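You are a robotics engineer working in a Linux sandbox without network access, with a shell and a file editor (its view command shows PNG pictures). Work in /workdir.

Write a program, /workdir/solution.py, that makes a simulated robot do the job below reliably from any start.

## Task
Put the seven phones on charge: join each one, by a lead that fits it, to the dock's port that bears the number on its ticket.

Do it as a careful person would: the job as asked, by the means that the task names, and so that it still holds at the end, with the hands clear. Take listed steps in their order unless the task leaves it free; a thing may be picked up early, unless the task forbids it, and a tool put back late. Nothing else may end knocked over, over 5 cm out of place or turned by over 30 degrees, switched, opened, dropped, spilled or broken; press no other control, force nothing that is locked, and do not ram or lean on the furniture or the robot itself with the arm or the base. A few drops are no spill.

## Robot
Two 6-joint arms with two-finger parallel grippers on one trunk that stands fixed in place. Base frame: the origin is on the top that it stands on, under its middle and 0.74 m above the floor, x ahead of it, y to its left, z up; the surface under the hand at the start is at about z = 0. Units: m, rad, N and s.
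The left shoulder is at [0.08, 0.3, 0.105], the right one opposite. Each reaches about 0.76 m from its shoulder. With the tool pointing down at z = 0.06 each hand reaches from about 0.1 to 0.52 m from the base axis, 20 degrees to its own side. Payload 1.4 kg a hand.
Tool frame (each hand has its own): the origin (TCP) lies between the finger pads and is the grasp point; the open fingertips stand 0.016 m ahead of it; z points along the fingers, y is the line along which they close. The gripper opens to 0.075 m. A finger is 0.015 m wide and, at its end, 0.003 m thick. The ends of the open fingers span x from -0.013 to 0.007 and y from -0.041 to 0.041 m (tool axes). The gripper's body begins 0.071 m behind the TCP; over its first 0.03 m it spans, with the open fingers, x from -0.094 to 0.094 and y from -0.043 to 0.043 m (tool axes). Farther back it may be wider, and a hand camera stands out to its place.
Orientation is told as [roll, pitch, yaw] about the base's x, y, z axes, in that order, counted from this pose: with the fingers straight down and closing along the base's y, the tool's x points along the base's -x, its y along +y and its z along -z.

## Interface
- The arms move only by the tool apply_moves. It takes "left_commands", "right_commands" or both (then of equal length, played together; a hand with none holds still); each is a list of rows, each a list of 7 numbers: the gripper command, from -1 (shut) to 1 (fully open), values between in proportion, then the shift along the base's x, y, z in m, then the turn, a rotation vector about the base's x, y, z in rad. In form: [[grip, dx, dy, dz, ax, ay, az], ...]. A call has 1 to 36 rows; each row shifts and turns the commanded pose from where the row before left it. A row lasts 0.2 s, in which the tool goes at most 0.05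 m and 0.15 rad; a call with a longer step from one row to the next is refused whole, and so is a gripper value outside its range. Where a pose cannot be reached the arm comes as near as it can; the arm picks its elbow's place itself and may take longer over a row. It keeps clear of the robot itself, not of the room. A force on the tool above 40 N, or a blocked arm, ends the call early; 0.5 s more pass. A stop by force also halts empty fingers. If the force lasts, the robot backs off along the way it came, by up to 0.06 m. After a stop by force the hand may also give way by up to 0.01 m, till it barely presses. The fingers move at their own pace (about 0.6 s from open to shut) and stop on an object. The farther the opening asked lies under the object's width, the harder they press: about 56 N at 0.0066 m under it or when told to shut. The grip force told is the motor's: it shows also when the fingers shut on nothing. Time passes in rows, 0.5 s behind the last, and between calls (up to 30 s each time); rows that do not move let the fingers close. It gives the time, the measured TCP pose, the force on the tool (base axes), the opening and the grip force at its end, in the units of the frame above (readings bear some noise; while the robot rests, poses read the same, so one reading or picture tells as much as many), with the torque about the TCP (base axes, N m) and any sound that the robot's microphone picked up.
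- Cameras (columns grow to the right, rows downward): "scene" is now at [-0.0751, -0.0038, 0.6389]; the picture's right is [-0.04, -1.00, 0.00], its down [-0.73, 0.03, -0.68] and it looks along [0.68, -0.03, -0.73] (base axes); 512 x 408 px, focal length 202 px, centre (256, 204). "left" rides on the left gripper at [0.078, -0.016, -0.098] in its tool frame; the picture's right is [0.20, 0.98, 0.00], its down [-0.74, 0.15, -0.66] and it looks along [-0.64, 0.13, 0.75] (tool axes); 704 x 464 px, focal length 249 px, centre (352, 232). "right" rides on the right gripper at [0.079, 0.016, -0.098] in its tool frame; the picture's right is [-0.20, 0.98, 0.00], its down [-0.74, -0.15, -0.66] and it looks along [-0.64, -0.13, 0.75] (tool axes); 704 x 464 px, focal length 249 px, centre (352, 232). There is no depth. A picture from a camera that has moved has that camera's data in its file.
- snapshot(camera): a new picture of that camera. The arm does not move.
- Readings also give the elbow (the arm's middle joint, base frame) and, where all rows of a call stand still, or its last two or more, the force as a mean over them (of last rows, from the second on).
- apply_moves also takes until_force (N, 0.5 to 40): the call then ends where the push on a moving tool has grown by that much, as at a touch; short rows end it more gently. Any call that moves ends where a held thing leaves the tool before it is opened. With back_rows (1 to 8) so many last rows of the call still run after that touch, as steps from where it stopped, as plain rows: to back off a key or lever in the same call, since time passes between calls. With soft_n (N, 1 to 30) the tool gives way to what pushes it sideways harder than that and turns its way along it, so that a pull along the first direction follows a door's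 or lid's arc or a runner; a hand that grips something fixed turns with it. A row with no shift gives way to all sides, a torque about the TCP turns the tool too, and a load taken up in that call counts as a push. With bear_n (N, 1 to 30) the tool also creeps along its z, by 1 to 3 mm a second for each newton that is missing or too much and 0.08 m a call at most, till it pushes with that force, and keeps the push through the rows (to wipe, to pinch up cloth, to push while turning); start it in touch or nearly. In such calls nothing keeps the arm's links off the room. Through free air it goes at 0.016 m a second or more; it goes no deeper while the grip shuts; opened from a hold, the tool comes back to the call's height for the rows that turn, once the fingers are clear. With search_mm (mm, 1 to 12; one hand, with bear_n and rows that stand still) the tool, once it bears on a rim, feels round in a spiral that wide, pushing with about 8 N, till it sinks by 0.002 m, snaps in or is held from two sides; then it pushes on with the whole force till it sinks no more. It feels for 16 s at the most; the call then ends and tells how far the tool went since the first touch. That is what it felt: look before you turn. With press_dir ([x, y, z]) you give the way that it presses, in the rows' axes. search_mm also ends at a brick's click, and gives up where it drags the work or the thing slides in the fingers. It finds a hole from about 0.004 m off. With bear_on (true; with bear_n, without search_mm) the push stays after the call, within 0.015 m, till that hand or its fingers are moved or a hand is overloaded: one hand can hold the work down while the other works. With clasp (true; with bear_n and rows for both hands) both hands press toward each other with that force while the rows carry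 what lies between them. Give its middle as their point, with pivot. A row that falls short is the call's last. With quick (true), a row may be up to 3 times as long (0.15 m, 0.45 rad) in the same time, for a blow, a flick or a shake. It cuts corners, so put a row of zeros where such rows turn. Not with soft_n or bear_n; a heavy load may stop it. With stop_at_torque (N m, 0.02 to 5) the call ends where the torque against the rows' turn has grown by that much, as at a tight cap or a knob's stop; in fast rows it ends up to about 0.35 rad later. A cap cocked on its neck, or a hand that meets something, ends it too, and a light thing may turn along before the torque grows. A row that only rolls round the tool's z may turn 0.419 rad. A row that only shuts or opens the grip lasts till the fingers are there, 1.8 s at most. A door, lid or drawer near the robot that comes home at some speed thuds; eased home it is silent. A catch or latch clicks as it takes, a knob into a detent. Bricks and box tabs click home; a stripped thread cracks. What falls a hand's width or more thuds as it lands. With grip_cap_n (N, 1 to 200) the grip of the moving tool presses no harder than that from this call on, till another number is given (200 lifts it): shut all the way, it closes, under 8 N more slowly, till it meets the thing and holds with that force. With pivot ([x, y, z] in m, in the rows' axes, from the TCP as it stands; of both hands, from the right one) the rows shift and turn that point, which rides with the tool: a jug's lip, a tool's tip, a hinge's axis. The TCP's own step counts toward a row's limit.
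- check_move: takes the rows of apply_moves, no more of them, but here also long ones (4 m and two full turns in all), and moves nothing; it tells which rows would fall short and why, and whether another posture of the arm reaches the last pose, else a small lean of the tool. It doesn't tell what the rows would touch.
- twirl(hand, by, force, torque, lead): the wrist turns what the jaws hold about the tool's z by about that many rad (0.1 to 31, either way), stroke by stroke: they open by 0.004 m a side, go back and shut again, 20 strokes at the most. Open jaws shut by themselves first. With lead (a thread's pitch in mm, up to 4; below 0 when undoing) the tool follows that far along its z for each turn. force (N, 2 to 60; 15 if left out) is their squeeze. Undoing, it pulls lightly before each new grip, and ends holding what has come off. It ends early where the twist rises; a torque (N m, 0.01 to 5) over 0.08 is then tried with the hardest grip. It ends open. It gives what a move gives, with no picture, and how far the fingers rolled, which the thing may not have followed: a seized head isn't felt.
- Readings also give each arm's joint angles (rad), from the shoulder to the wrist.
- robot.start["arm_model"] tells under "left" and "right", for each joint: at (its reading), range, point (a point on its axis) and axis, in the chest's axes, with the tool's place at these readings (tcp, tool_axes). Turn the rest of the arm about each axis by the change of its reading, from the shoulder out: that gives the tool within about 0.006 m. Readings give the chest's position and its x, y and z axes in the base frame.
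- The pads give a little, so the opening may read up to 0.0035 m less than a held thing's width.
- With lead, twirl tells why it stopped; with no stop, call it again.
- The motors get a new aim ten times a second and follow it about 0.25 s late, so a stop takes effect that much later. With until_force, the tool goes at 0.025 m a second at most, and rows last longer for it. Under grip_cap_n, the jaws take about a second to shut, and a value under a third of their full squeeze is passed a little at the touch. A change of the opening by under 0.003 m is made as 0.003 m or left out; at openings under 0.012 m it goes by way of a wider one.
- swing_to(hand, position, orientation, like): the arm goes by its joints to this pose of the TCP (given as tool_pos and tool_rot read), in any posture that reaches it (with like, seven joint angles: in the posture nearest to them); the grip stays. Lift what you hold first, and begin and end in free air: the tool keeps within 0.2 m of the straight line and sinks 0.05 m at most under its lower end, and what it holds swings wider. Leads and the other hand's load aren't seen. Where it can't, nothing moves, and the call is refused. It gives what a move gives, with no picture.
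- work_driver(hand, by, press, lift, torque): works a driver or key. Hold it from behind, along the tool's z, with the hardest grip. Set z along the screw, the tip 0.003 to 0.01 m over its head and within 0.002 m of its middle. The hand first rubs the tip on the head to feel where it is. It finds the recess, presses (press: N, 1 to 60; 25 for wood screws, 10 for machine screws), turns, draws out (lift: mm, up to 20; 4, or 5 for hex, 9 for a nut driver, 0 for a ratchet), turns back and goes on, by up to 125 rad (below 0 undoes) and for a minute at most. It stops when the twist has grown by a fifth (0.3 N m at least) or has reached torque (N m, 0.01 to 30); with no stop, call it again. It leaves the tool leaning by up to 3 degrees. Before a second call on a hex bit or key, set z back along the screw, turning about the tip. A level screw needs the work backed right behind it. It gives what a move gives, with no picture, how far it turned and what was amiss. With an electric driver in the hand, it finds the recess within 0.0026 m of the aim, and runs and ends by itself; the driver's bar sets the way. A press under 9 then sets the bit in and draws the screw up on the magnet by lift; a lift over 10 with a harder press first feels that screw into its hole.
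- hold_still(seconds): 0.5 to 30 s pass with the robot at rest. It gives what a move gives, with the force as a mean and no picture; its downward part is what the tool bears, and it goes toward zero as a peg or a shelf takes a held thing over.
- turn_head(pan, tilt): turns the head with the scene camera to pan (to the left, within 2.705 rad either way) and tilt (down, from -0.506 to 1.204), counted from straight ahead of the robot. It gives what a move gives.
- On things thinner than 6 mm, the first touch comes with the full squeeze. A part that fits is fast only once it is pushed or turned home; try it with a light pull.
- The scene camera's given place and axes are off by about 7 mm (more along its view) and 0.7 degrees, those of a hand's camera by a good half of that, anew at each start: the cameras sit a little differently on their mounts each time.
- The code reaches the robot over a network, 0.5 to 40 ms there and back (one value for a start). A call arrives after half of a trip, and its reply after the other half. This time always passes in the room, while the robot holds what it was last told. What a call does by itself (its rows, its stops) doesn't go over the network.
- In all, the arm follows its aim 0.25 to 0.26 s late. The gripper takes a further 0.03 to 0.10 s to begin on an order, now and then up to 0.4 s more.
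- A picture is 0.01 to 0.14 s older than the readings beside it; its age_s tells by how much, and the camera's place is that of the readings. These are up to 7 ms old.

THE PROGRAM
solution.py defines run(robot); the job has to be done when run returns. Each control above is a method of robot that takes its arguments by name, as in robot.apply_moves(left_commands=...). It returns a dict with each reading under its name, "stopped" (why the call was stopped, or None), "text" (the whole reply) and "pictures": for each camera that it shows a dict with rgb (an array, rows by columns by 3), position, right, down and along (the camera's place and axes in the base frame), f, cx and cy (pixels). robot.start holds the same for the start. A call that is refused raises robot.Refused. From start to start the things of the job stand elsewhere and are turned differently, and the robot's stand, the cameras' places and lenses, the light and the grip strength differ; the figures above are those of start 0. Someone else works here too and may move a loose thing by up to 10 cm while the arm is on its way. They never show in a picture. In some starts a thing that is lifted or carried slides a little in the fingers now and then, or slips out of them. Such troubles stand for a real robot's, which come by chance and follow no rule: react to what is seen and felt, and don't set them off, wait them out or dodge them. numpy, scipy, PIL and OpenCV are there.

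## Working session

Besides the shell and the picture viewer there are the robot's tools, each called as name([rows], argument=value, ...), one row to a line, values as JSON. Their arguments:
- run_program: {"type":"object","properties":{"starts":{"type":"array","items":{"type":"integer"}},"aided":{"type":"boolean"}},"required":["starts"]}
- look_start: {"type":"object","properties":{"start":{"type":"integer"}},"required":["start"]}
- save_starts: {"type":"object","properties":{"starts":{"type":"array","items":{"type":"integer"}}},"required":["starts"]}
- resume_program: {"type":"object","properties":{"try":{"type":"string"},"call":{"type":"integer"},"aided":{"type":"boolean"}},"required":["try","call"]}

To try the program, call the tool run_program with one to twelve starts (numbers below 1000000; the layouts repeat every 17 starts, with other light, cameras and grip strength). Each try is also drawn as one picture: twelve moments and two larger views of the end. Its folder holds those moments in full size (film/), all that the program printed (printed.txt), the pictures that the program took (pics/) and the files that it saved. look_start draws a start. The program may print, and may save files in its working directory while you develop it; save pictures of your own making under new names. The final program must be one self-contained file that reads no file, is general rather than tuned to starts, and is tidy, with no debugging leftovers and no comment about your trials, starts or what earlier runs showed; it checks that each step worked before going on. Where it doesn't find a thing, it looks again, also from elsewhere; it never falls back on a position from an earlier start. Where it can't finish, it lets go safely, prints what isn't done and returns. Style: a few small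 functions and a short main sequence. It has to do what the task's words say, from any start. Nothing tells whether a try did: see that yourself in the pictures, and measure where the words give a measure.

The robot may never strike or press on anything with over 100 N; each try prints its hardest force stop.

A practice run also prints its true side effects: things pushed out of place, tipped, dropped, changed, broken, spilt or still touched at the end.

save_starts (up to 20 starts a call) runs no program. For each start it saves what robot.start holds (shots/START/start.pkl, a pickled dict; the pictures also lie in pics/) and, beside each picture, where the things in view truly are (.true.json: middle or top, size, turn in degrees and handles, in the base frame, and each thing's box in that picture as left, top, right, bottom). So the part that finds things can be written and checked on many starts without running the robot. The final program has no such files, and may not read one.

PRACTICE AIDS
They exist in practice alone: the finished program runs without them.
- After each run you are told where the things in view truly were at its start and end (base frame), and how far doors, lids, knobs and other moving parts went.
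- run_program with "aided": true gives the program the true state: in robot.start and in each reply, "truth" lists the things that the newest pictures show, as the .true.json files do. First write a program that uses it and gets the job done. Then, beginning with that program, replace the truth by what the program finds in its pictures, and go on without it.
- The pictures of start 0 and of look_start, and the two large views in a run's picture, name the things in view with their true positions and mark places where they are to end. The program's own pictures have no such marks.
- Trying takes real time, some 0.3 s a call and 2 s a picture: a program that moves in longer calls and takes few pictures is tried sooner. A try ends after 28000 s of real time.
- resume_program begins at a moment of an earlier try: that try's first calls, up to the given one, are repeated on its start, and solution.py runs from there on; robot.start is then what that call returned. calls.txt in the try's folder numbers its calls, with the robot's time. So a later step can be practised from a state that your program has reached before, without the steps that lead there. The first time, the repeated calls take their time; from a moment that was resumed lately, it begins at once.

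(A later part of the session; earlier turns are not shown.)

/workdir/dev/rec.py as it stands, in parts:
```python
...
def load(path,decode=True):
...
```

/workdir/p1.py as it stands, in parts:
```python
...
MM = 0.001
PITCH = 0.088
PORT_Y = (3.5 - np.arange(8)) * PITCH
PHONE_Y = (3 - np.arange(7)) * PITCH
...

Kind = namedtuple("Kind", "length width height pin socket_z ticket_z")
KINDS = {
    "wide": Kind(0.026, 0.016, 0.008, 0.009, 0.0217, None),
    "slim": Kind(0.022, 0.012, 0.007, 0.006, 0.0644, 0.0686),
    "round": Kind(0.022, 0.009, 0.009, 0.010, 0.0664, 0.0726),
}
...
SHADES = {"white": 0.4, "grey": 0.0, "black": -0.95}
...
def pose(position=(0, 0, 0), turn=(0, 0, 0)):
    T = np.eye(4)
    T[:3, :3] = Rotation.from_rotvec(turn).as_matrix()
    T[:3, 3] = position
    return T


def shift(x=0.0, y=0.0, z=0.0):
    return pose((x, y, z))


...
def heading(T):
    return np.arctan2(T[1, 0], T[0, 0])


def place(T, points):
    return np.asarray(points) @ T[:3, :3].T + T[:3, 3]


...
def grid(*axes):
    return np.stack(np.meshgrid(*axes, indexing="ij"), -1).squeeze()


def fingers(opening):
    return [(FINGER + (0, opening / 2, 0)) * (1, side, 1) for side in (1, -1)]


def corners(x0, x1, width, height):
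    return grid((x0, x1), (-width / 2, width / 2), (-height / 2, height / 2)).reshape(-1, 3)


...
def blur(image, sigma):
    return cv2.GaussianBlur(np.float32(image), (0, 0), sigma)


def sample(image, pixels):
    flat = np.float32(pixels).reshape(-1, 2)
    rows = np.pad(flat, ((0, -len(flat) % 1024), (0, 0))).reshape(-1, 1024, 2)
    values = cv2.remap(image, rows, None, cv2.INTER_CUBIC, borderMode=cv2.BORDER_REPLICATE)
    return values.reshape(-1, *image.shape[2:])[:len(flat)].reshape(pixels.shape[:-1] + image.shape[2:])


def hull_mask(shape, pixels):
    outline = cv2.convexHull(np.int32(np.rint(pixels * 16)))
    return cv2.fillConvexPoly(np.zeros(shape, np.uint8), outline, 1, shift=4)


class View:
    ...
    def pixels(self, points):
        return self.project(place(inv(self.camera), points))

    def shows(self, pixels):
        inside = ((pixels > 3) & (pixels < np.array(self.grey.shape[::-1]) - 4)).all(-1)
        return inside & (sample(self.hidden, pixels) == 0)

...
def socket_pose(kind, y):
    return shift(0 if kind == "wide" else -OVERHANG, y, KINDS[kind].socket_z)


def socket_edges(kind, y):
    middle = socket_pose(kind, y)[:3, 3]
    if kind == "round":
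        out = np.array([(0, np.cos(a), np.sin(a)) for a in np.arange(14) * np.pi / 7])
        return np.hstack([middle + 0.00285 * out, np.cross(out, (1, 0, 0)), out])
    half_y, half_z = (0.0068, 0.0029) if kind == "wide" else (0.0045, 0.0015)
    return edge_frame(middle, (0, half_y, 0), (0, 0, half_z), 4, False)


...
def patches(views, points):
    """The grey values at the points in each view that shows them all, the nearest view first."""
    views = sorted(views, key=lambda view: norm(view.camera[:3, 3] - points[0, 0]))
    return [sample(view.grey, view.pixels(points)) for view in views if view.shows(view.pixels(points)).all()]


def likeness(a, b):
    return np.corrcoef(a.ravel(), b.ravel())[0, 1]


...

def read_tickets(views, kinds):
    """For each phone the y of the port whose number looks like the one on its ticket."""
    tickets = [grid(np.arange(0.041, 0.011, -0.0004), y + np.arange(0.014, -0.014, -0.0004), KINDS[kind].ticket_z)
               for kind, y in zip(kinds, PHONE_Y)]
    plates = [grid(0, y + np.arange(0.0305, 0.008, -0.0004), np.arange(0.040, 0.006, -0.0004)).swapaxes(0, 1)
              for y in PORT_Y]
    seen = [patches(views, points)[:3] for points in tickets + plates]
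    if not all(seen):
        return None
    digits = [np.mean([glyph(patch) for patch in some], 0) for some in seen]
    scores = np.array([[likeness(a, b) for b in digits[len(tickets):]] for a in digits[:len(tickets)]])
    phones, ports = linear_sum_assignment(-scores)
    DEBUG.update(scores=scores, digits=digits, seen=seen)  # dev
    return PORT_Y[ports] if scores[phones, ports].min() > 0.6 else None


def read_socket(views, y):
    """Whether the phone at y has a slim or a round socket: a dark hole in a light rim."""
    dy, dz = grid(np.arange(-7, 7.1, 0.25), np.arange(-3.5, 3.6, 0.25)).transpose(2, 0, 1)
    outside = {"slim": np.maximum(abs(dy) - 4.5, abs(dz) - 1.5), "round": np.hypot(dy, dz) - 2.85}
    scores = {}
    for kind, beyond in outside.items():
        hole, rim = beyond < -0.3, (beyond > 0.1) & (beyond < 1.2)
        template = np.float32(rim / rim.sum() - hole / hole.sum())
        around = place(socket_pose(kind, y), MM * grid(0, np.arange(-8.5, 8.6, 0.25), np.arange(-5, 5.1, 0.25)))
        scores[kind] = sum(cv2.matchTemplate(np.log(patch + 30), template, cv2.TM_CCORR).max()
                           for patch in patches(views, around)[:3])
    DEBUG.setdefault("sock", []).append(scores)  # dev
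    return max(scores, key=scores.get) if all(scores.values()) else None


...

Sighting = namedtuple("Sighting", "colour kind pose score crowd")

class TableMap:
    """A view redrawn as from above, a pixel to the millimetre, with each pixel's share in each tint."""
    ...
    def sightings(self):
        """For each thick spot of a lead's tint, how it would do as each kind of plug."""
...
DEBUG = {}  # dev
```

View /workdir/tmp/a.png

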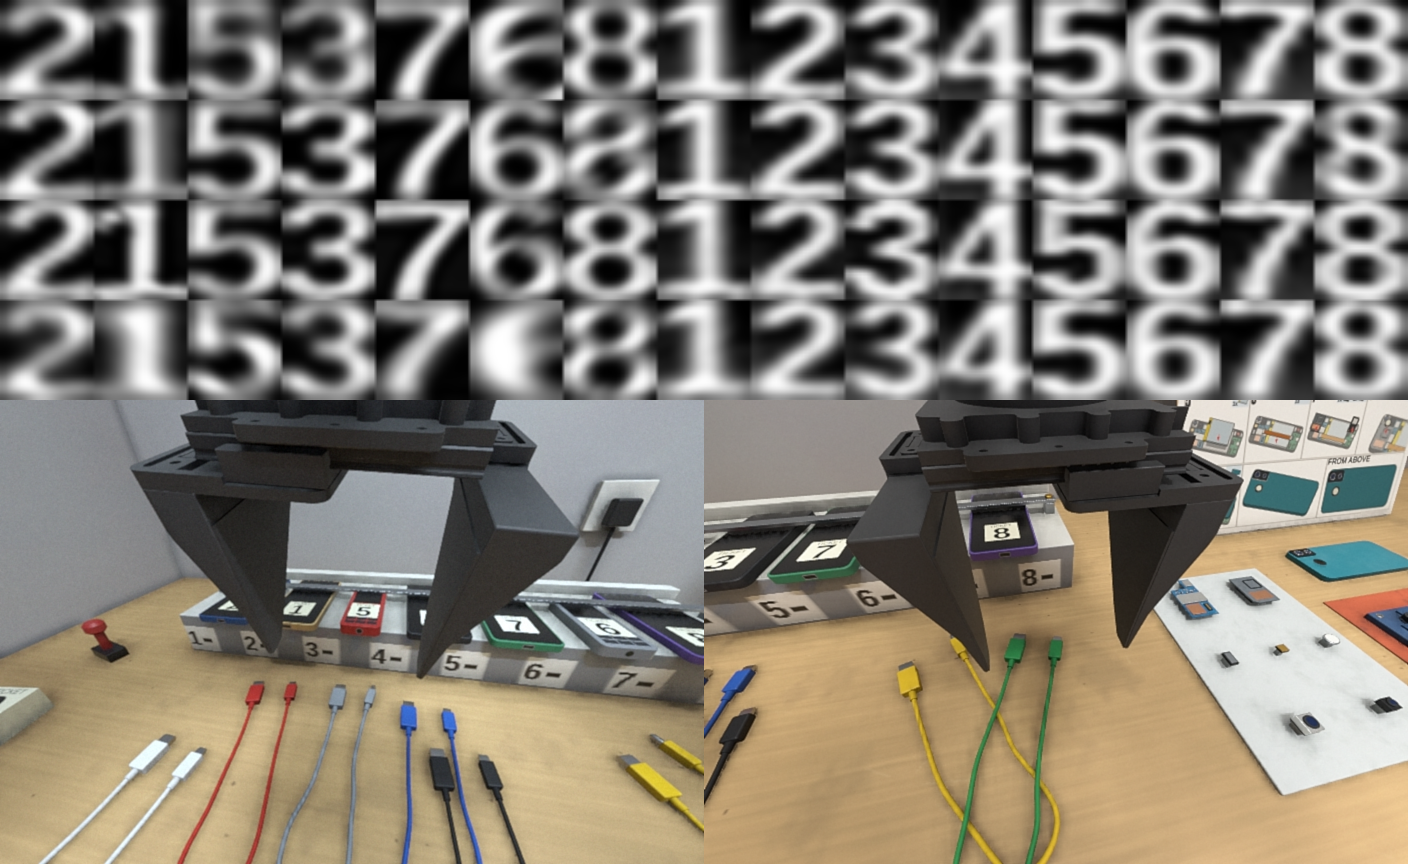

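```bash
cd /workdir && cat > tmp/t2.py <<'E'
import sys,time; sys.path.insert(0,'dev'); sys.path.insert(0,'.')
from p1 import *
import pickle
np.set_printoptions(precision=2,suppress=True,linewidth=200)
A=pickle.load(open('tmp/t1.pkl','rb'))
rows=[]
for s,V in A.items():
    V=V[:3]+V[6:9]
    DEBUG.clear(); kinds=[read_socket(V,y) for y in PHONE_Y]
    r=read_tickets(V,[k or 'slim' for k in kinds]); print(None if r is None else 4.5-r/PITCH); print(np.sort(DEBUG['scores'],1)[:,-2:].T)
    for i in range(3): rows.append(np.hstack([np.pad(p[i],((0,88-p[i].shape[0]),(0,74-p[i].shape[1]))) if len(p)>i else np.zeros((88,74)) for p in DEBUG['seen']]))
cv2.imwrite('tmp/a.png',np.uint8(np.clip(np.vstack(rows),0,255)))
E
python tmp/t2.py >/dev/null
```

```text
(no output)
```

View /workdir/tmp/a.png

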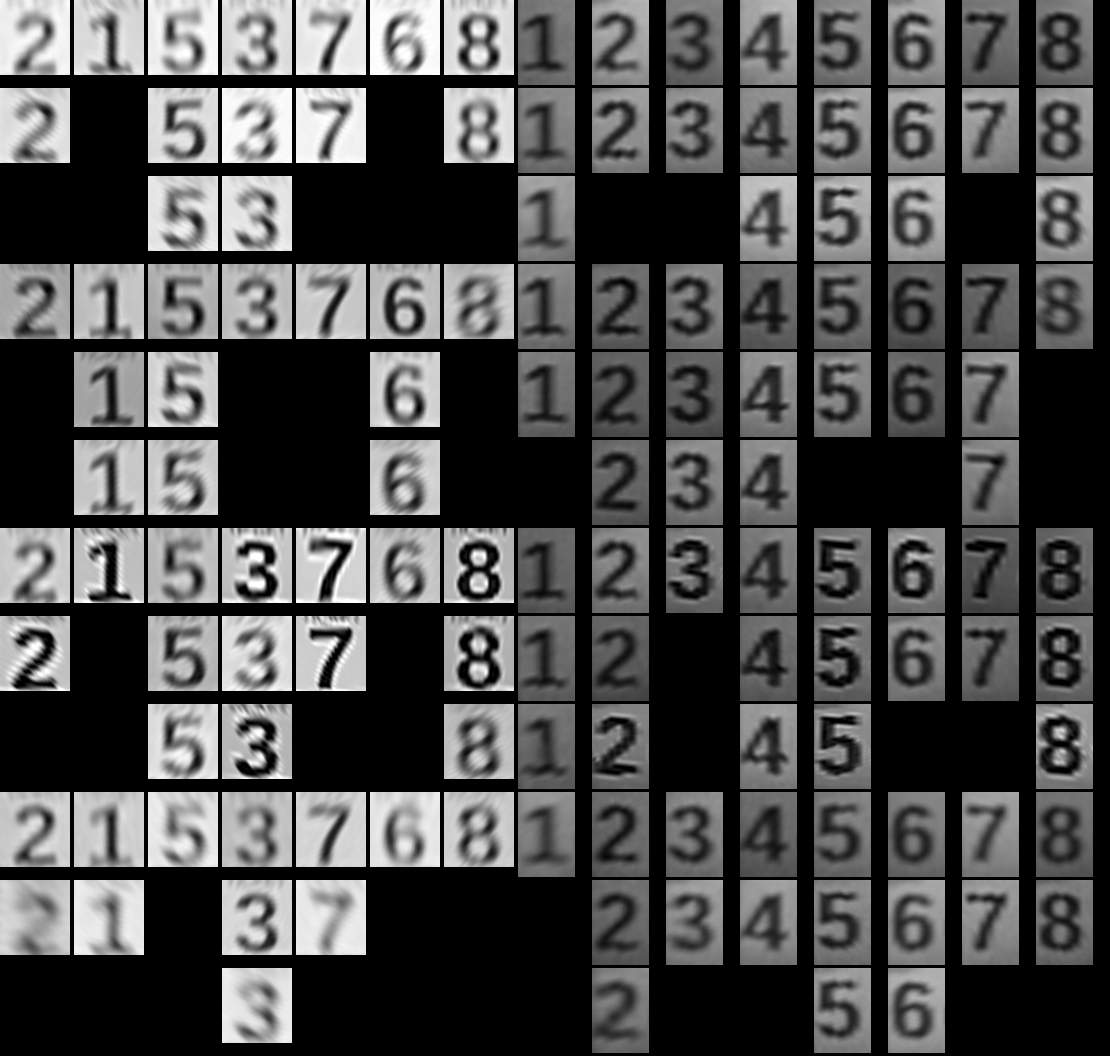

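```bash
cd /workdir && python - <<'E'
s=open('p1.py').read()
a=s.index('def likeness'); b=s.index('def read_socket')
s=s[:a]+'''def read_tickets(views, kinds):
    """For each phone the y of the port whose number looks like the one on its ticket."""
    tickets = [patches(views, (0, y, KINDS[kind].ticket_z) + grid(span(38.5, 10), span(13, -13), 0))
               for kind, y in zip(kinds, PHONE_Y)]
    plates = [patches(views, grid(0, y + span(30, 10), span(36, 11)).swapaxes(0, 1)) for y in PORT_Y]
    if not all(tickets + plates):
        return None
    scores = np.array([[max(cv2.matchTemplate(a, b, cv2.TM_CCOEFF_NORMED).max() for a in ticket for b in plate)
                        for plate in plates] for ticket in tickets])
    phones, ports = linear_sum_assignment(-scores)
    DEBUG.update(scores=scores)  # dev
    return PORT_Y[ports] if scores[phones, ports].min() > 0.6 else None


'''+s[b:]
s=s.replace('''def fingers(opening):''','''def span(first_mm, last_mm, step_mm=0.25):
    return MM * np.linspace(first_mm, last_mm, round(abs(last_mm - first_mm) / step_mm) + 1)


def fingers(opening):''')
open('p1.py','w').write(s)
E
cat > tmp/t2.py <<'E'
import sys,time; sys.path.insert(0,'dev'); sys.path.insert(0,'.')
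from p1 import *
import pickle
np.set_printoptions(precision=2,suppress=True,linewidth=200)
A=pickle.load(open('tmp/t1.pkl','rb'))
for s,V in A.items():
    V=V[:3]+V[6:9]
    DEBUG.clear(); kinds=[read_socket(V,y) for y in PHONE_Y]
    r=read_tickets(V,[k or 'slim' for k in kinds]); print(None if r is None else 4.5-r/PITCH); print(np.sort(DEBUG['scores'],1)[:,-2:].T)
E
python tmp/t2.py
cat > tmp/t3.py <<'E'
import sys,time; sys.path.insert(0,'dev'); sys.path.insert(0,'.')
from p1 import *
import pickle
np.set_printoptions(precision=2,suppress=True,linewidth=200)
A=pickle.load(open('tmp/t1.pkl','rb'))
for s in map(int,sys.argv[1:]):
    V=A[s]; D=shift(.4582,{0:-.0099,9:-.1101,13:.0901,12:-.009}[s]); T={}
    for v in V:
        for t in v.truth:
            if t['name'].endswith('plug'):
                k=KINDS[t['name'].split()[1]]; T[t['name']]=inv(D)@pose(t['centre'],(0,0,np.radians(t['yaw']+90)))@shift((k.length-k.pin)/2)
    for i in (0,1,2,6,7,8):
        t=time.time(); print('view',i)
        for g in TableMap(V[i]).sightings():
            n=min(T,key=lambda n:norm(T[n][:2,3]-g.pose[:2,3])); d=inv(T[n])@g.pose
            print('  ',g.colour,g.kind,'|',n,d[:2,3]*1000,round(np.degrees(heading(d))),np.array([f[0] for f in DEBUG['fits'].values()]),round(DEBUG['own'],2) if g.colour in SHADES else '',round(norm(V[i].camera[:3,3]-g.pose[:3,3])*1000), '' if n.startswith(g.colour+' '+g.kind) else 'XXX')
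        print(time.time()-t)
E
python tmp/t3.py 0
```

```text
[2. 1. 5. 3. 7. 6. 8.]
[[0.69 0.65 0.76 0.78 0.68 0.75 0.73]
 [0.92 0.89 0.91 0.9  0.91 0.87 0.93]]
[2. 1. 5. 3. 7. 6. 8.]
[[0.69 0.64 0.76 0.74 0.6  0.77 0.69]
 [0.91 0.91 0.9  0.91 0.89 0.93 0.77]]
[2. 1. 5. 3. 7. 6. 8.]
[[0.63 0.61 0.75 0.79 0.65 0.72 0.71]
 [0.92 0.87 0.9  0.88 0.89 0.88 0.91]]
[2. 1. 5. 3. 7. 6. 8.]
[[0.71 0.67 0.71 0.78 0.62 0.74 0.71]
 [0.94 0.89 0.88 0.92 0.9  0.88 0.89]]
view 0
   white wide | white wide plug [1.59 1.02] 0 [0.89 0.63 0.57] 0.54 241 
   white slim | white slim plug [ 1.84 -0.51] 0 [0.78 0.87 0.72] 0.51 241 
   grey round | black wide plug [ 9.32 -4.09] -6 [0.32 0.45 0.48] 0.09 358 XXX
   white wide | grey wide plug [ 1.52 -1.79] -2 [0.87 0.77 0.67] 0.3 329 XXX
   white round | grey round plug [ 1.43 -1.82] -4 [0.59 0.77 0.84] 0.32 349 XXX
   grey wide | white wide plug [101.55 191.63] -88 [0.6  0.54 0.5 ] -0.11 366 XXX
   grey round | white wide plug [102.06 234.4 ] 77 [0.31 0.44 0.51] -0.15 393 XXX
   red wide | red wide plug [0.88 0.09] 0 [0.86 0.76 0.63]  293 
   red round | red slim plug [-0.49  0.13] 0 [0.59 0.87 0.89]  306 XXX
   red slim | white wide plug [104.54 214.37] -130 [0.45 0.7  0.65]  382 XXX
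   blue slim | blue slim plug [ 0.75 -3.95] -8 [0.48 0.71 0.71]  389 
   blue slim | blue wide plug [-1.65 -2.2 ] -3 [0.74 0.86 0.82]  360 XXX
1.2218594551086426
view 1
   white slim | white slim plug [0.6  1.45] 2 [0.71 0.9  0.86] 0.45 289 
   white wide | white wide plug [0.77 3.43] 2 [0.89 0.68 0.64] 0.46 316 
   black slim | black wide plug [ 6.08 -0.4 ] -1 [0.64 0.72 0.62] -0.55 260 XXX
   black round | black slim plug [2.83 0.49] 2 [0.46 0.67 0.75] -0.66 270 XXX
   black slim | black wide plug [ 8.01 -0.56] -1 [0.63 0.73 0.64] -0.57 261 XXX
   grey wide | grey wide plug [2.33 0.4 ] 1 [0.91 0.7  0.58] 0.14 300 
   grey round | grey round plug [2.6  1.11] 1 [0.59 0.8  0.89] 0.15 299 
   red wide | red wide plug [1.63 1.48] 3 [0.85 0.76 0.66]  327 
   red slim | red slim plug [-0.26 -0.02] 0 [0.59 0.86 0.82]  314 
   blue slim | blue wide plug [0.12 0.68] 3 [0.74 0.74 0.6 ]  285 XXX
   blue round | blue slim plug [-0.89  0.68] 3 [0.47 0.73 0.77]  291 XXX
   yellow wide | yellow wide plug [ 0.18 -1.88] -1 [0.93 0.7  0.66]  339 
   yellow round | yellow wide plug [ 14.29 -50.15] 3 [0.48 0.72 0.73]  379 XXX
1.2891392707824707
view 2
   white slim | white slim plug [ 0.78 -2.27] 0 [0.73 0.9  0.81] 0.53 224 
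   white wide | white wide plug [ 0.2  -0.48] 0 [0.89 0.65 0.57] 0.58 215 
   white wide | white wide plug [ 0.38 -0.47] 0 [0.89 0.65 0.57] 0.58 215 
   white slim | white slim plug [ 0.76 -2.28] 0 [0.73 0.9  0.81] 0.53 224 
   grey slim | white wide plug [ 24.35 361.86] 178 [0.46 0.47 0.46] -0.13 404 XXX
   grey slim | white wide plug [ 31.72 361.74] -178 [0.46 0.48 0.46] -0.14 406 XXX
   white wide | grey wide plug [ 1.1  -2.44] -2 [0.85 0.82 0.77] 0.44 323 XXX
   white round | grey round plug [ 1.54 -3.68] -6 [0.58 0.75 0.8 ] 0.42 349 XXX
   grey slim | white wide plug [ 61.45 364.74] 178 [0.46 0.48 0.46] -0.12 419 XXX
   grey slim | white wide plug [ 61.44 365.18] 175 [0.46 0.48 0.46] -0.12 419 XXX
   grey slim | white wide plug [ 61.74 365.18] 175 [0.46 0.48 0.47] -0.13 419 XXX
   grey slim | white wide plug [ 61.94 365.19] 175 [0.46 0.48 0.47] -0.13 419 XXX
   grey slim | white wide plug [ 62.14 365.2 ] 175 [0.46 0.48 0.46] -0.12 419 XXX
   grey slim | white wide plug [ 62.77 364.74] 178 [0.46 0.48 0.47] -0.12 419 XXX
   grey slim | white wide plug [ 63.02 364.73] 178 [0.46 0.48 0.46] -0.13 419 XXX
   grey slim | white wide plug [ 62.93 365.28] 175 [0.46 0.48 0.46] -0.13 420 XXX
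   grey slim | white wide plug [ 63.69 364.77] 178 [0.46 0.48 0.46] -0.13 419 XXX
   grey slim | white wide plug [ 64.08 364.79] 178 [0.46 0.48 0.46] -0.13 420 XXX
   grey slim | white wide plug [ 64.48 364.8 ] 178 [0.46 0.48 0.46] -0.13 420 XXX
   grey slim | white wide plug [ 64.92 364.83] 178 [0.47 0.48 0.46] -0.13 420 XXX
   grey slim | white wide plug [ 65.39 364.85] 178 [0.47 0.48 0.47] -0.13 420 XXX
   grey round | white wide plug [101.49 365.79] -2 [0.47 0.48 0.48] -0.13 435 XXX
   grey slim | white wide plug [101.69 366.76] 2 [0.47 0.5  0.49] -0.15 436 XXX
   grey slim | white wide plug [104.39 366.98] 2 [0.47 0.5  0.48] -0.15 437 XXX
   grey slim | white wide plug [105.57 367.09] 2 [0.48 0.5  0.48] -0.15 438 XXX
   grey slim | white wide plug [106.15 367.14] 2 [0.48 0.5  0.48] -0.15 438 XXX
   grey slim | white wide plug [106.63 367.19] 2 [0.47 0.5  0.48] -0.14 438 XXX
   grey slim | white wide plug [106.79 367.19] 2 [0.47 0.5  0.48] -0.14 439 XXX
   grey slim | white wide plug [107.18 367.16] 2 [0.48 0.5  0.48] -0.14 439 XXX
   grey slim | white wide plug [107.39 367.18] 2 [0.48 0.5  0.48] -0.14 439 XXX
   grey slim | white wide plug [107.59 367.2 ] 2 [0.48 0.5  0.48] -0.14 439 XXX
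   grey slim | white wide plug [107.76 367.21] 2 [0.48 0.5  0.48] -0.14 439 XXX
   grey slim | white wide plug [107.98 367.24] 2 [0.48 0.5  0.48] -0.14 439 XXX
   grey slim | white wide plug [108.1  367.25] 2 [0.48 0.5  0.48] -0.14 439 XXX
   grey slim | white wide plug [108.13 367.25] 2 [0.48 0.5  0.48] -0.14 439 XXX
   grey slim | white wide plug [108.23 367.26] 2 [0.48 0.5  0.48] -0.14 439 XXX
   grey slim | white wide plug [108.29 367.26] 2 [0.48 0.5  0.48] -0.14 439 XXX
   grey slim | white wide plug [108.29 367.26] 2 [0.48 0.5  0.48] -0.14 439 XXX
   grey slim | white wide plug [108.34 367.26] 2 [0.48 0.5  0.49] -0.14 439 XXX
   red slim | red wide plug [-8.25 -2.97] -5 [0.59 0.66 0.62]  269 XXX
   red round | red slim plug [-0.68 -0.27] 0 [0.63 0.89 0.89]  292 XXX
3.9419009685516357
view 6
   grey slim | black wide plug [-22.35   3.59] 177 [0.65 0.71 0.69] -0.35 341 XXX
   black round | black slim plug [3.09 2.12] -1 [0.38 0.58 0.62] -0.59 330 XXX
   white slim | grey round plug [2.06 5.44] 6 [0.64 0.84 0.84] 0.26 431 XXX
   blue slim | blue wide plug [-1.24  3.  ] 3 [0.76 0.83 0.77]  392 XXX
   blue round | blue slim plug [-0.4   0.66] 0 [0.48 0.74 0.75]  367 XXX
   yellow wide | yellow wide plug [ 0.29 -0.39] -1 [0.92 0.67 0.6 ]  289 
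   yellow round | yellow wide plug [ 12.72 -48.5 ] 3 [0.6  0.82 0.92]  301 XXX
   green slim | yellow wide plug [ -41.03 -137.06] -39 [0.65 0.9  0.79]  297 XXX
   green wide | yellow wide plug [ -19.55 -104.  ] -39 [0.92 0.74 0.62]  295 XXX
1.0036475658416748
view 7
   grey round | black slim plug [1.75 2.64] 1 [0.38 0.57 0.58] -0.4 334 XXX
   blue slim | blue slim plug [-0.55  0.81] 0 [0.51 0.76 0.75]  371 
   yellow wide | yellow wide plug [ 0.36 -0.31] -1 [0.93 0.69 0.6 ]  271 
   green slim | yellow wide plug [ -41.3 -136.9] -39 [0.64 0.89 0.79]  253 XXX
   green wide | yellow wide plug [ -19.44 -103.91] -39 [0.9  0.74 0.61]  257 XXX
0.5606963634490967
view 8
   black slim | black wide plug [5.75 0.03] -1 [0.71 0.73 0.56] -0.72 269 XXX
   black round | black slim plug [ 3.25 -0.09] -1 [0.4  0.67 0.75] -0.77 269 XXX
   black round | black slim plug [ 3.28 -0.09] -1 [0.4  0.67 0.74] -0.77 269 XXX
   grey wide | grey wide plug [2.47 2.01] 3 [0.87 0.75 0.63] 0.19 336 
   white round | grey round plug [1.96 1.94] 1 [0.55 0.75 0.85] 0.21 326 XXX
   red wide | red wide plug [1.33 0.87] 0 [0.9  0.74 0.66]  378 
   red slim | red slim plug [0.41 1.12] 3 [0.63 0.88 0.86]  360 
   blue slim | blue wide plug [-0.19 -0.41] -3 [0.74 0.77 0.64]  302 XXX
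   blue slim | blue slim plug [0.67 0.09] 0 [0.46 0.74 0.72]  299 
   yellow wide | yellow wide plug [-0.18 -1.77] -1 [0.91 0.71 0.65]  310 
   yellow round | yellow wide plug [ 13.61 -50.17] 1 [0.64 0.87 0.89]  347 XXX
   green round | yellow wide plug [ -41.46 -137.56] -39 [0.6  0.84 0.86]  396 XXX
   green wide | yellow wide plug [ -19.66 -106.53] -39 [0.85 0.81 0.71]  377 XXX
1.3905293941497803
```

```bash
cd /workdir && cat > tmp/t4.py <<'E'
import sys,time; sys.path.insert(0,'dev'); sys.path.insert(0,'.')
from p1 import *
import pickle
A=pickle.load(open('tmp/t1.pkl','rb'))
COL={"table":(200,170,120),"plain":(255,255,255),"red":(255,0,0),"blue":(0,0,255),"yellow":(255,255,0),"green":(0,200,0)}
rows=[]
for s,i in eval(sys.argv[1]):
    v=A[s][i]; m=TableMap(v); rgb=sample(v.rgb,v.pixels(m.origin+MM*grid(np.arange(430),np.arange(640),0)))
    sh=sum(m.share[k][...,None]*np.array(c) for k,c in COL.items())
    rows.append(np.hstack([rgb[360:140:-1,::-1],sh[360:140:-1,::-1]]))
cv2.imwrite('tmp/a.png',cv2.resize(np.uint8(np.clip(np.vstack(rows)[...,::-1],0,255)),None,fx=1.4,fy=1.4))
E
python tmp/t4.py "[(0,1),(0,8),(9,1),(13,8)]"
```

```text
(no output)
```

View /workdir/tmp/a.png

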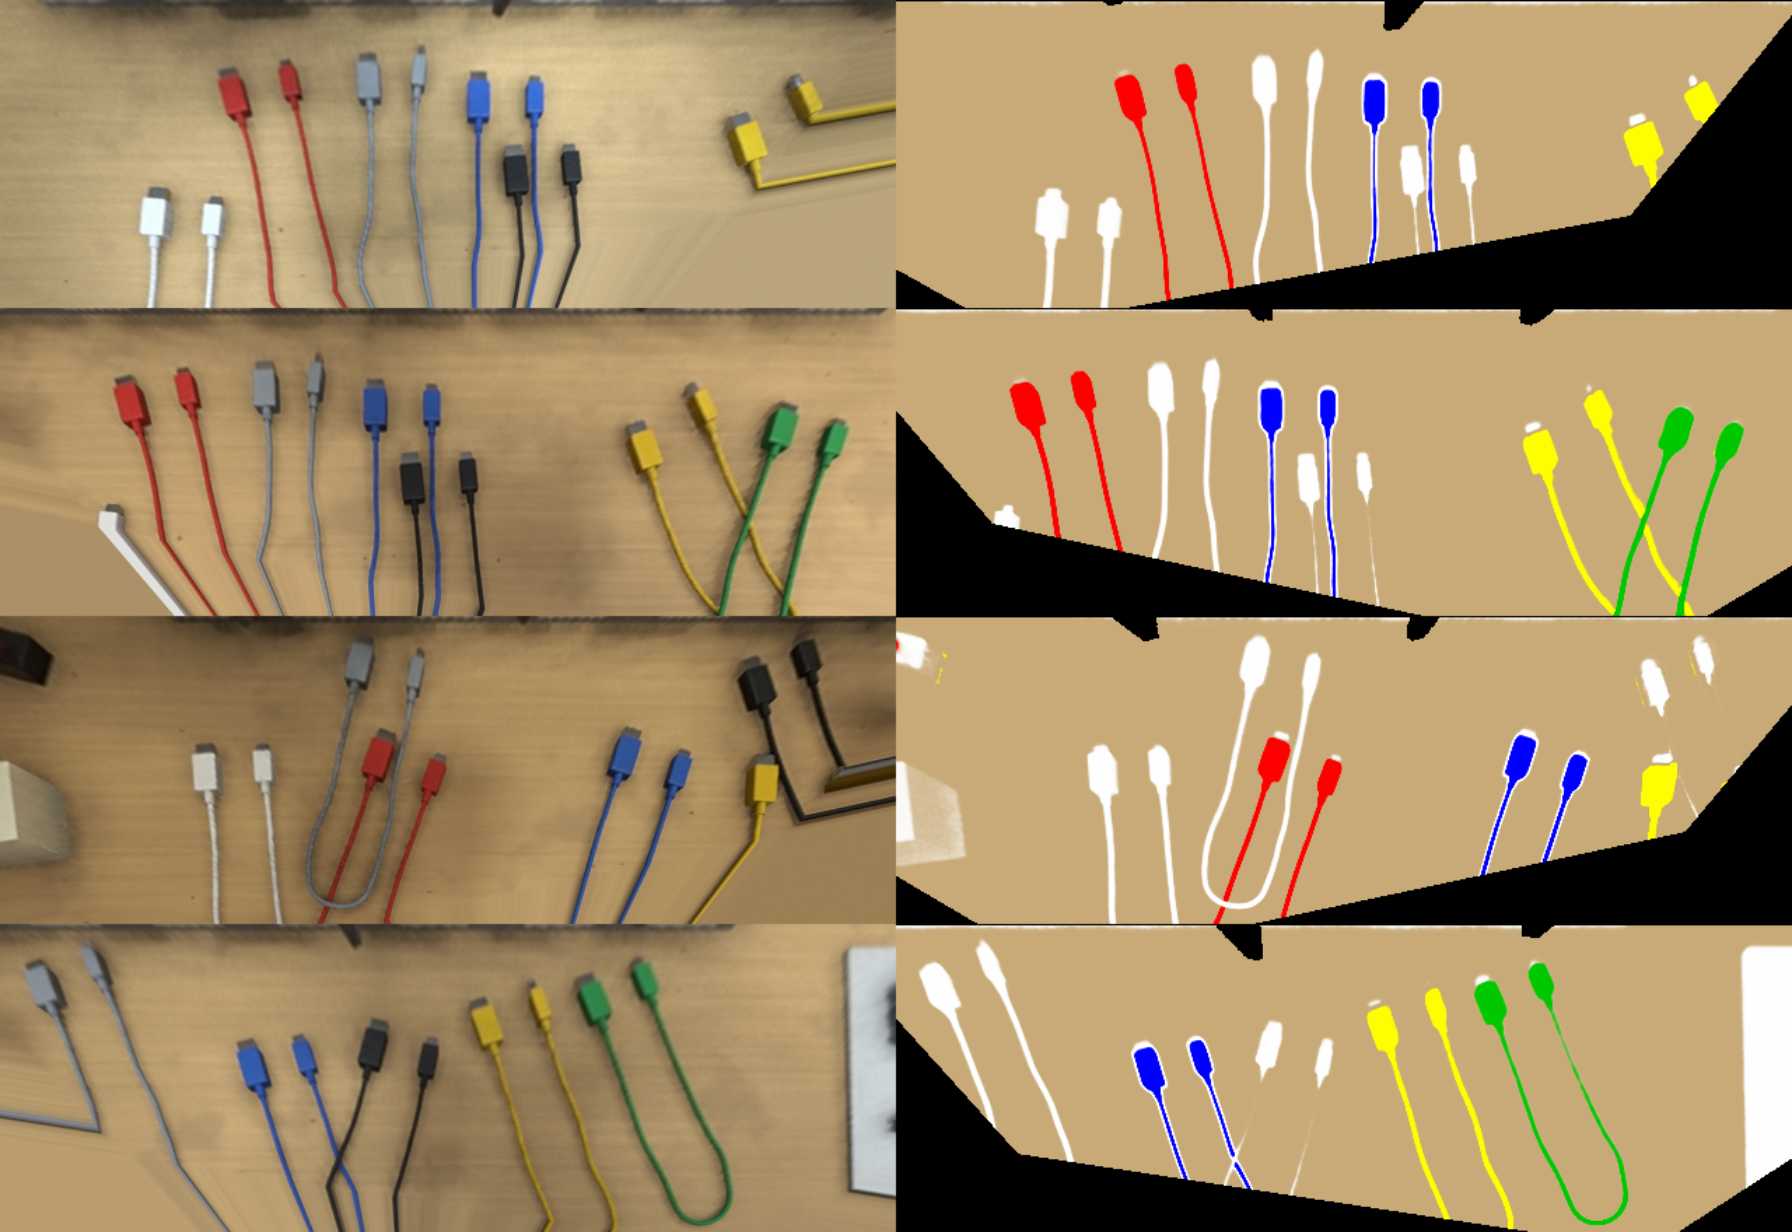

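```bash
cd /workdir && python - <<'E'
s=open('p1.py').read()
a=s.index('Kind = namedtuple'); b=s.index('DOWN =')
s=s[:a]+'''Kind = namedtuple("Kind", "length width height pin hole_width hole_height socket_z ticket_z")
KINDS = {
    "wide": Kind(0.026, 0.016, 0.008, 0.009, 0.0136, 0.0058, 0.0217, None),
    "slim": Kind(0.022, 0.012, 0.007, 0.006, 0.0090, 0.0030, 0.0644, 0.0686),
    "round": Kind(0.022, 0.009, 0.009, 0.010, 0.0057, 0.0057, 0.0664, 0.0726),
}
METAL = np.array([0.84, 1.0, 1.36])  # a colourless thing's red, green and blue as shares of the table's

'''+s[b:]
s=s.replace('''    middle = socket_pose(kind, y)[:3, 3]
    if kind == "round":
        out = np.array([(0, np.cos(a), np.sin(a)) for a in np.arange(14) * np.pi / 7])
        return np.hstack([middle + 0.00285 * out, np.cross(out, (1, 0, 0)), out])
    half_y, half_z = (0.0068, 0.0029) if kind == "wide" else (0.0045, 0.0015)
''','''    middle, half_y, half_z = socket_pose(kind, y)[:3, 3], KINDS[kind].hole_width / 2, KINDS[kind].hole_height / 2
    if kind == "round":
        out = np.array([(0, np.cos(a), np.sin(a)) for a in np.arange(14) * np.pi / 7])
        return np.hstack([middle + half_y * out, np.cross(out, (1, 0, 0)), out])
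''')
a=s.index('Sighting = ')
s=s[:a]+'''Sighting = namedtuple("Sighting", "colour kind pose roundness distance")


def colour_gap(image, colour, darkest, brightest):
    """How far each pixel is from the colour under any light in that range."""
    light = np.clip(image @ colour / (colour @ colour), darkest, brightest)
    return norm(image - light[..., None] * colour, axis=-1)


def window(image, spot, radius):
    return image[spot[0] - radius:spot[0] + radius + 1, spot[1] - radius:spot[1] + radius + 1]


def disc(radius):
    return cv2.getStructuringElement(cv2.MORPH_ELLIPSE, (2 * radius + 1,) * 2)


class TableMap:
    """A view redrawn as from above, a pixel to the millimetre, with colours as shares of the table's."""

    def __init__(self, view):
        self.eye = view.camera[:3, 3]
        self.origin = np.array([-0.42, self.eye[1] - 0.36, 0.0045])
        points = self.origin + MM * grid(np.arange(470), np.arange(720), 0)
        at = view.pixels(points)
        self.known = view.shows(at) & (norm(points - self.eye, axis=2) < 3.5 * self.eye[2])
        self.known &= np.pad(np.ones((370, 620), bool), 50)
        rgb = np.maximum(sample(view.rgb, at), 0) + 8
        tint, shade = np.log(rgb[..., ::2] / rgb[..., 1:2]), np.log(rgb.mean(2))
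        bare = (norm(tint - np.median(tint[self.known], axis=0), axis=2) < 0.12) & (shade > blur(shade, 12) - 0.25)
        bare = (self.known & bare)[..., None].repeat(3, 2) + 1e-4
        self.colour = np.where(self.known[..., None], rgb * blur(bare, 10) / blur(rgb * bare, 10), 1)
        self.cover = colour_gap(self.colour, np.ones(3), 0.72, 1.15)

    def outline(self, points, corner, size):
        """Where a convex body covers the map, in the square window at that corner."""
        rays = points - self.eye
        flat = self.eye + rays * (self.origin[2] - self.eye[2]) / rays[:, 2:]
        return hull_mask((size, size), ((flat - self.origin)[:, :2] / MM - corner)[:, ::-1]) > 0

    def parts(self, kind, plug, spot, radius):
        """Masks of a plug's body, pin and cable."""
        length, width, height, pin, pin_width, pin_height = KINDS[kind][:6]
        body, nose, tail = (self.outline(place(plug, corners(*box)), spot - radius, 2 * radius + 1) for box in (
            (0.7 * MM - length, -0.7 * MM, width - 1.4 * MM, height - MM),
            (0, pin - 0.5 * MM, pin_width - 2 * MM, pin_height - 1.5 * MM),
            (-length - 0.016, -length, 0.003, 0.002)))
        return body, nose & ~body, tail & ~body

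    def evidence(self, spot, colour):
        """How much more each pixel round the spot looks like the plug's colour, and like metal, than like the table."""
        around = window(self.colour, spot, 46)
        gaps = [colour_gap(around, colour, 0.6, 1.15), colour_gap(around, METAL, 0.4, 0.9), window(self.cover, spot, 46)]
        shares = (np.dstack(gaps) + 0.04) ** -2.0
        return np.float32((shares[..., :2] - shares[..., 2:] - 0.3 * shares[..., 1::-1]) / shares.sum(2, keepdims=True))

    def match(self, evidence, kind, spot):
        """The score and pose of the best plug of this kind whose body lies about at that pixel."""
        def attempt(yaw):
            plug = pose(self.origin + MM * np.r_[spot, 0], (0, 0, yaw)) @ shift(KINDS[kind].length / 2)
            body, nose, tail = self.parts(kind, plug, spot, 34)
            scores = cv2.matchTemplate(evidence, np.float32(np.dstack([body | tail, nose])), cv2.TM_CCORR)
            best = np.exp((scores - scores.max()) / 4)
            offset = (np.indices(scores.shape) * best).sum((1, 2)) / best.sum() - 12
            return scores.max(), yaw, shift(*offset * MM) @ plug

        rough = max(map(attempt, np.arange(24) * np.pi / 12))[1]
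        return max(map(attempt, rough + np.arange(-4, 5) * 0.04))[::2]

    def sightings(self):
        """The plugs in view; the thickest spots that are not table are tried first."""
        solid = np.uint8(blur(self.cover, 0.8) > 0.17)
        untried = 1 - cv2.dilate(cv2.erode(solid, disc(19)), disc(26))
        for _ in range(50):
            depth = blur(cv2.distanceTransform(solid, cv2.DIST_L2, 5), 1) * untried
            if depth.max() < 3.6:
                return
            spot = np.array(np.unravel_index(depth.argmax(), depth.shape))
            window(untried, spot, 5)[:] = 0
            colour = np.median(window(self.colour, spot, 2), axis=(0, 1))
            evidence = self.evidence(spot, colour)
            fits = {kind: self.match(evidence, kind, spot) for kind in KINDS}
            kind = max(fits, key=lambda name: fits[name][0])
            plug = fits[kind][1]
            body, nose, tail = self.parts(kind, plug, spot, 46)
            near, far = (cv2.dilate(np.uint8(body | nose | tail), disc(radius)) > 0 for radius in (2, 5))
            own = evidence[..., 0] > 0.2
            quality = own[body].mean(), own[tail].mean(), own[far & ~near].mean()
            DEBUG.update(fits=fits, quality=quality)  # dev
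            if quality[0] > 0.6 and quality[0] + 0.3 * quality[1] - quality[2] > 0.7:
                window(solid, spot, 46)[near] = 0
                if window(self.known, spot, 46)[cv2.dilate(np.uint8(body | nose), disc(3)) > 0].all():
                    yield Sighting(np.log(np.median(window(self.colour, spot, 46)[body & own], axis=0)), kind, plug,
                                   fits["round"][0] - fits["slim"][0], norm(plug[:3, 3] - self.eye))
            else: DEBUG["fails"] = DEBUG.get("fails", 0) + 1  # dev


DEBUG = {}  # dev
'''
open('p1.py','w').write(s)
E
cat > tmp/t3.py <<'E'
import sys,time; sys.path.insert(0,'dev'); sys.path.insert(0,'.')
from p1 import *
import pickle,json,glob
np.set_printoptions(precision=1,suppress=True,linewidth=200)
A=pickle.load(open('tmp/t1.pkl','rb')); R={}
for s in map(int,sys.argv[1:]):
    V=A[s]; D=shift(.4582,{0:-.0099,9:-.1101,13:.0901,12:-.009}[s]); T={}
    for v in V:
        for t in v.truth:
            if t['name'].endswith('plug'):
                k=KINDS[t['name'].split()[1]]; T[t['name']]=inv(D)@pose(t['centre'],(0,0,np.radians(t['yaw']+90)))@shift((k.length-k.pin)/2)
    for i in range(12):
        if s==9 and i>8: continue
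        t=time.time(); DEBUG['fails']=0; c=0
        for g in TableMap(V[i]).sightings():
            n=min(T,key=lambda n:norm(T[n][:2,3]-g.pose[:2,3])); d=inv(T[n])@g.pose; c+=1
            if norm(d[:2,3])<.03: R.setdefault(n,[]).append(np.r_[d[:2,3]*1000,np.degrees(heading(d)),g.roundness,np.array(DEBUG['quality'])*10,g.colour*10])
            if norm(d[:2,3])>.005 or g.kind not in n: print('  ',s,i,g.kind,g.pose[:2,3]*1000,g.colour,'|',n if norm(d[:2,3])<.03 else '?',*((d[:2,3]*1000,round(np.degrees(heading(d)))) if norm(d[:2,3])<.03 else ()),round(g.roundness),np.array(DEBUG['quality'])*10,round(g.distance*1000))
        print((c,DEBUG['fails'],round(time.time()-t,1)),end='')
print()
for n in sorted(R): print(n,len(R[n]),np.median(R[n],0),np.std(R[n],0))
E
python tmp/t3.py 0 9 12 13 | sed 's/  */ /g; s/\[ /[/g; s/ \]/]/g' | cut -c1-160 | tail -70
```

```text
(6, 5, 1.8) 12 4 wide [-29.2 434.6] [-0.8 -0.8 -0.6] | ? -6 [9.8 10. 5.6] 293
 12 4 wide [-18.5 481.6] [-0.8 -0.9 -0.6] | ? 0 [7.8 9.9 3.4] 334
(4, 3, 1.3)(4, 20, 3.4) 12 6 slim [-92.2 48.4] [-0.3 -0.1 0.3] | grey wide plug [1. 8.1] 9 -3 [7.3 6.6 1.1] 392
 12 6 wide [-119.7 -518.8] [0.2 0.3 0.6] | ? -37 [9.8 7.8 3.9] 393
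 12 6 slim [-25.9 29.8] [-1.1 -0.4 0.5] | blue wide plug [-0.5 2.8] 2 -22 [8.8 8. 0.3] 414
(3, 46, 6.3) 12 7 wide [-40.2 -522.7] [0.1 0.3 0.5] | ? 9 [10. 9. 5.3] 373
 12 7 wide [-162.9 -523.1] [0.1 0.3 0.6] | ? -30 [9.6 9.3 4.3] 326
 12 7 wide [-122.3 -505.] [0.2 0.3 0.6] | ? -29 [9.6 9.3 4.1] 324
 12 7 wide [-88.1 -494.7] [0.3 0.4 0.6] | ? -33 [9.1 10. 4.] 331
(6, 42, 6.2) 12 8 wide [-91.8 -269.2] [-1. -0. -0.2] | ? -11 [7. 5.7 0.2] 365
 12 8 wide [-68.1 -178.2] [0.2 0.3 -0.7] | ? -12 [7. 5.8 0.1] 327
 12 8 slim [-95. -308.8] [-1.1 -0.1 -0.3] | ? -23 [7.4 6.4 0.2] 391
 12 8 slim [-59.9 -217.5] [0.2 0.2 -0.7] | ? -3 [7. 8.1 0.2] 351
(11, 12, 3.3) 12 9 slim [-65.5 -181.8] [0.3 0.3 -0.6] | ? -10 [8.9 6.9 0.7] 277
(8, 9, 2.4) 12 10 wide [-68.2 -177.2] [0.2 0.2 -0.7] | ? -8 [8. 6.8 0.2] 197
 12 10 slim [-25.3 29.6] [-1. -0.4 0.5] | blue wide plug [0.1 2.7] 2 -38 [9. 8.7 0.3] 223
 12 10 slim [-91.3 45.1] [-0.2 -0. 0.3] | grey wide plug [2. 4.9] 4 -2 [6.3 6.8 0.8] 188
 12 10 slim [-59.8 -218.] [-0.4 -0.4 -1.4] | ? -1 [9.2 9.2 0.4] 227
(8, 11, 2.7) 12 11 wide [-91. -269.6] [-1.1 -0. -0.2] | ? -42 [8.6 8.3 0.2] 168
 12 11 slim [-94.7 -309.9] [-1.1 -0.1 -0.3] | ? -21 [9.2 8.6 0.3] 187
 12 11 wide [-67.8 -177.2] [0.3 0.3 -0.7] | ? -58 [9.2 9.7 0.2] 169
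 12 11 round [-61.5 -218.] [0.2 0.2 -0.7] | ? 40 [8.7 8.8 0.3] 174
(6, 23, 4.0) 13 0 slim [-91.1 5.4] [-1.1 -0.4 0.4] | blue wide plug [0.3 -2.1] -2 -14 [9.4 8.2 0.3] 301
 13 0 slim [-34.6 157.6] [-0.1 0.1 0.4] | grey wide plug [0.9 0.3] 1 -67 [10. 6.5 0.1] 308
(8, 20, 4.1) 13 1 slim [-44.7 -234.1] [-1. 0.1 -0.1] | ? -6 [8.9 7.8 0.4] 347
 13 1 wide [-63. -157.5] [0.2 0.2 -0.8] | ? -20 [8.3 8.4 0.2] 302
 13 1 slim [-31.9 -269.3] [-1. 0. -0.2] | ? -38 [6.7 6.3 0.3] 374
 13 1 slim [-34.5 158.4] [-0.1 0.1 0.4] | grey wide plug [1.2 1.1] -1 -56 [9.3 5.1 0.] 371
 13 1 round [-50.8 -195.9] [0.2 0.2 -0.8] | ? 5 [8.1 8.1 0.3] 325
(11, 16, 3.7) 13 2 slim [-91. 4.] [-1.1 -0.4 0.5] | blue wide plug [0.1 -3.5] -4 -1 [8.8 7.8 0.4] 302
(3, 7, 1.9) 13 3 slim [-33. 154.4] [-0.1 0.1 0.4] | grey wide plug [1.2 -3.2] -4 -26 [8.6 6.2 0.2] 200
 13 3 slim [-43.3 430.] [-1.2 -1.1 -1.] | ? -53 [8.7 3.7 0.3] 272
 13 3 wide [-35.1 435.] [-0.8 -0.8 -0.7] | ? -17 [8. 10. 3.4] 280
 13 3 wide [-20. 460.2] [-0.9 -0.9 -0.6] | ? -22 [9.5 7.9 4.] 307
(7, 23, 4.0) 13 4 slim [-94.2 295.2] [0.2 0.4 0.7] | white wide plug [2.4 4.7] 4 -32 [8.9 8.8 0.6] 227
(5, 8, 2.1) 13 5 slim [-34.4 159.7] [-0.1 0.1 0.5] | grey wide plug [1.7 2.3] 1 -61 [8.6 7.2 0.2] 251
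(4, 18, 3.3) 13 6 wide [-79.9 -442.7] [0.1 0.3 0.6] | ? -9 [9.6 9.1 5.3] 299
 13 6 wide [-31.5 -477.2] [-0.5 -0.2 0.2] | ? -18 [8.9 2.9 1.3] 343
 13 6 wide [-158.7 -526.3] [0.1 0.3 0.5] | ? -33 [10. 9.1 5.1] 307
(3, 47, 6.4)(0, 50, 6.5) 13 8 slim [-35.1 160.3] [-0.1 0.1 0.4] | grey wide plug [1.4 3.1] 2 -44 [9. 7.1 0.2] 424
 13 8 slim [-44.9 -233.4] [-1. 0. -0.2] | ? -23 [9.6 6.4 0.2] 316
 13 8 wide [-63.2 -157.8] [0.2 0.2 -0.7] | ? -44 [8.7 7.2 0.1] 288
 13 8 slim [-78.4 -83.6] [-1. -0.9 -0.6] | black wide plug [-0.5 0.6] 0 -25 [10. 8.1 0.4] 281
 13 8 slim [-31.9 -269.5] [-1. -0. -0.2] | ? -21 [7.2 3.5 0.] 337
 13 8 round [-50.3 -195.6] [0.2 0.2 -0.6] | ? 18 [7.8 6.8 0.1] 302
(9, 4, 2.3) 13 9 slim [-43.5 -236.] [-0.9 0.1 -0.1] | ? -12 [8. 7.5 0.6] 244
 13 9 wide [-62.9 -157.2] [0.2 0.2 -0.7] | ? -1 [8. 7.5 0.2] 183
 13 9 slim [-31.8 -270.2] [-1.1 -0.4 -0.6] | ? -97 [8.2 8.2 0.4] 275
 13 9 slim [-49.6 -196.6] [-0.4 -0.5 -1.4] | ? -12 [8.1 8.7 0.5] 214
(8, 17, 3.3) 13 10 wide [-46. -233.3] [-1.1 -0. -0.3] | ? -13 [8.1 6.7 0.2] 184
 13 10 slim [-32.1 -269.8] [-1. -0.1 -0.2] | ? -38 [7.6 6.3 0.3] 209
 13 10 wide [-63. -157.6] [0.3 0.3 -0.7] | ? -44 [9. 9.2 0.2] 160
 13 10 round [-50.6 -195.] [0.2 0.2 -0.7] | ? 24 [8.3 8.1 0.3] 171
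(6, 4, 1.7) 13 11 wide [-85.5 -499.8] [0.4 0.5 0.8] | ? -7 [9.3 10. 4.1] 247
 13 11 wide [-63.7 -156.1] [0.2 0.2 -0.9] | ? -33 [9. 7.2 0.3] 214
 13 11 wide [-46.2 -233.1] [-1. 0. -0.2] | ? -59 [8.9 8.9 0.2] 185
 13 11 round [-50.6 -194.5] [0.2 0.2 -0.8] | ? 33 [8.5 8.5 0.2] 199
 13 11 slim [-31.8 -270.] [-1. 0. -0.2] | ? -24 [8.5 7.3 0.2] 187
(5, 25, 4.3)
black slim plug 16 [-1.1 0.7 -0.7 -30.4 8.9 8. 0.2 -11.4 -9.9 -7.1] [0.6 0.7 1.4 15.7 0.5 0.8 0.1 0.5 0.5 0.6]
black wide plug 17 [-0.3 0.6 -0.7 -25.4 9.2 8.6 0.2 -11.5 -9.9 -6.8] [0.5 0.7 1.5 14.6 0.4 0.7 0.2 0.6 0.6 0.7]
blue slim plug 23 [-1. 0.6 0. -27.3 8.2 7.1 0.2 -11.1 -4.8 4.3] [0.7 0.6 1.6 12.9 0.8 0.9 0.1 0.5 0.3 0.4]
blue wide plug 24 [0.2 0.2 0.2 -51.6 8.7 8. 0.2 -10.8 -4.4 4.6] [0.7 1.8 1.8 24. 0.6 0.9 0.1 0.5 0.5 0.6]
grey round plug 9 [-0.3 0.7 -0.6 24.4 7.1 5.8 0.2 -2.1 -0.1 3.6] [0.6 0.7 1.1 12.6 0.6 1.5 0.4 0.4 0.4 0.3]
grey wide plug 24 [1.2 1.1 0.3 -42. 8.8 6.7 0.2 -1.3 0.8 4.3] [5.3 2.8 34.2 21. 1. 0.9 0.3 0.9 0.9 0.8]
red slim plug 21 [-1.2 0.5 0.7 -32.1 9.1 8.2 0.2 0.2 -8.5 -6.4] [0.6 0.6 0.9 14.1 0.3 1. 0.1 0.3 0.3 0.5]
red wide plug 23 [-0.4 0.7 0.7 -39.3 9.3 8.5 0.2 0.7 -8.4 -6.3] [0.5 1.2 1.9 19.2 0.3 0.8 0.1 0.5 0.7 0.8]
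white slim plug 15 [0.2 0.1 0.6 -32.8 8.6 8.8 0.3 2.3 4. 7.1] [0.4 1.2 1.4 18. 0.7 1.3 0.1 0.3 0.4 0.5]
white wide plug 13 [0.5 1. 0.6 -55.9 8.5 8.8 0.3 2.5 4.2 7.3] [0.9 2. 1.2 21. 0.6 1. 0.1 0.3 0.3 0.4]
yellow wide plug 9 [0.5 -1.2 -1.7 -8.7 8.7 7.8 0.2 2.4 2.5 -6.6] [0.8 1.9 2. 21.2 0.8 1.5 0.1 0.5 0.5 0.6]
```

```bash
cd /workdir && cat > tmp/t4.py <<'E'
import sys,time; sys.path.insert(0,'dev'); sys.path.insert(0,'.')
from p1 import *
import pickle
A=pickle.load(open('tmp/t1.pkl','rb'))
tiles=[]
for s,i,x,y in eval(sys.argv[1]):
    v=A[s][i]; m=TableMap(v); spot=np.int32(np.rint(np.array([x-12,y])-m.origin[:2]/MM)); c=np.median(window(m.colour,spot,2),axis=(0,1))
    e=m.evidence(spot,c); a=window(m.colour,spot,46)*[140,115,85]; b=np.dstack([e[...,0],e[...,1],e[...,1]])*127+128
    tiles.append(np.vstack([a[75:15:-1,70:22:-1],b[75:15:-1,70:22:-1]]))
cv2.imwrite('tmp/a.png',cv2.resize(np.uint8(np.clip(np.hstack(tiles)[...,::-1],0,255)),None,fx=4,fy=4))
E
python tmp/t4.py "[(12,10,-25,29),(12,10,-91,42),(12,10,-60,-218),(13,3,-33,157),(13,4,-94,291),(13,9,-44,-234),(13,9,-50,-195),(13,0,-34,157)]"
```

```text
(no output)
```

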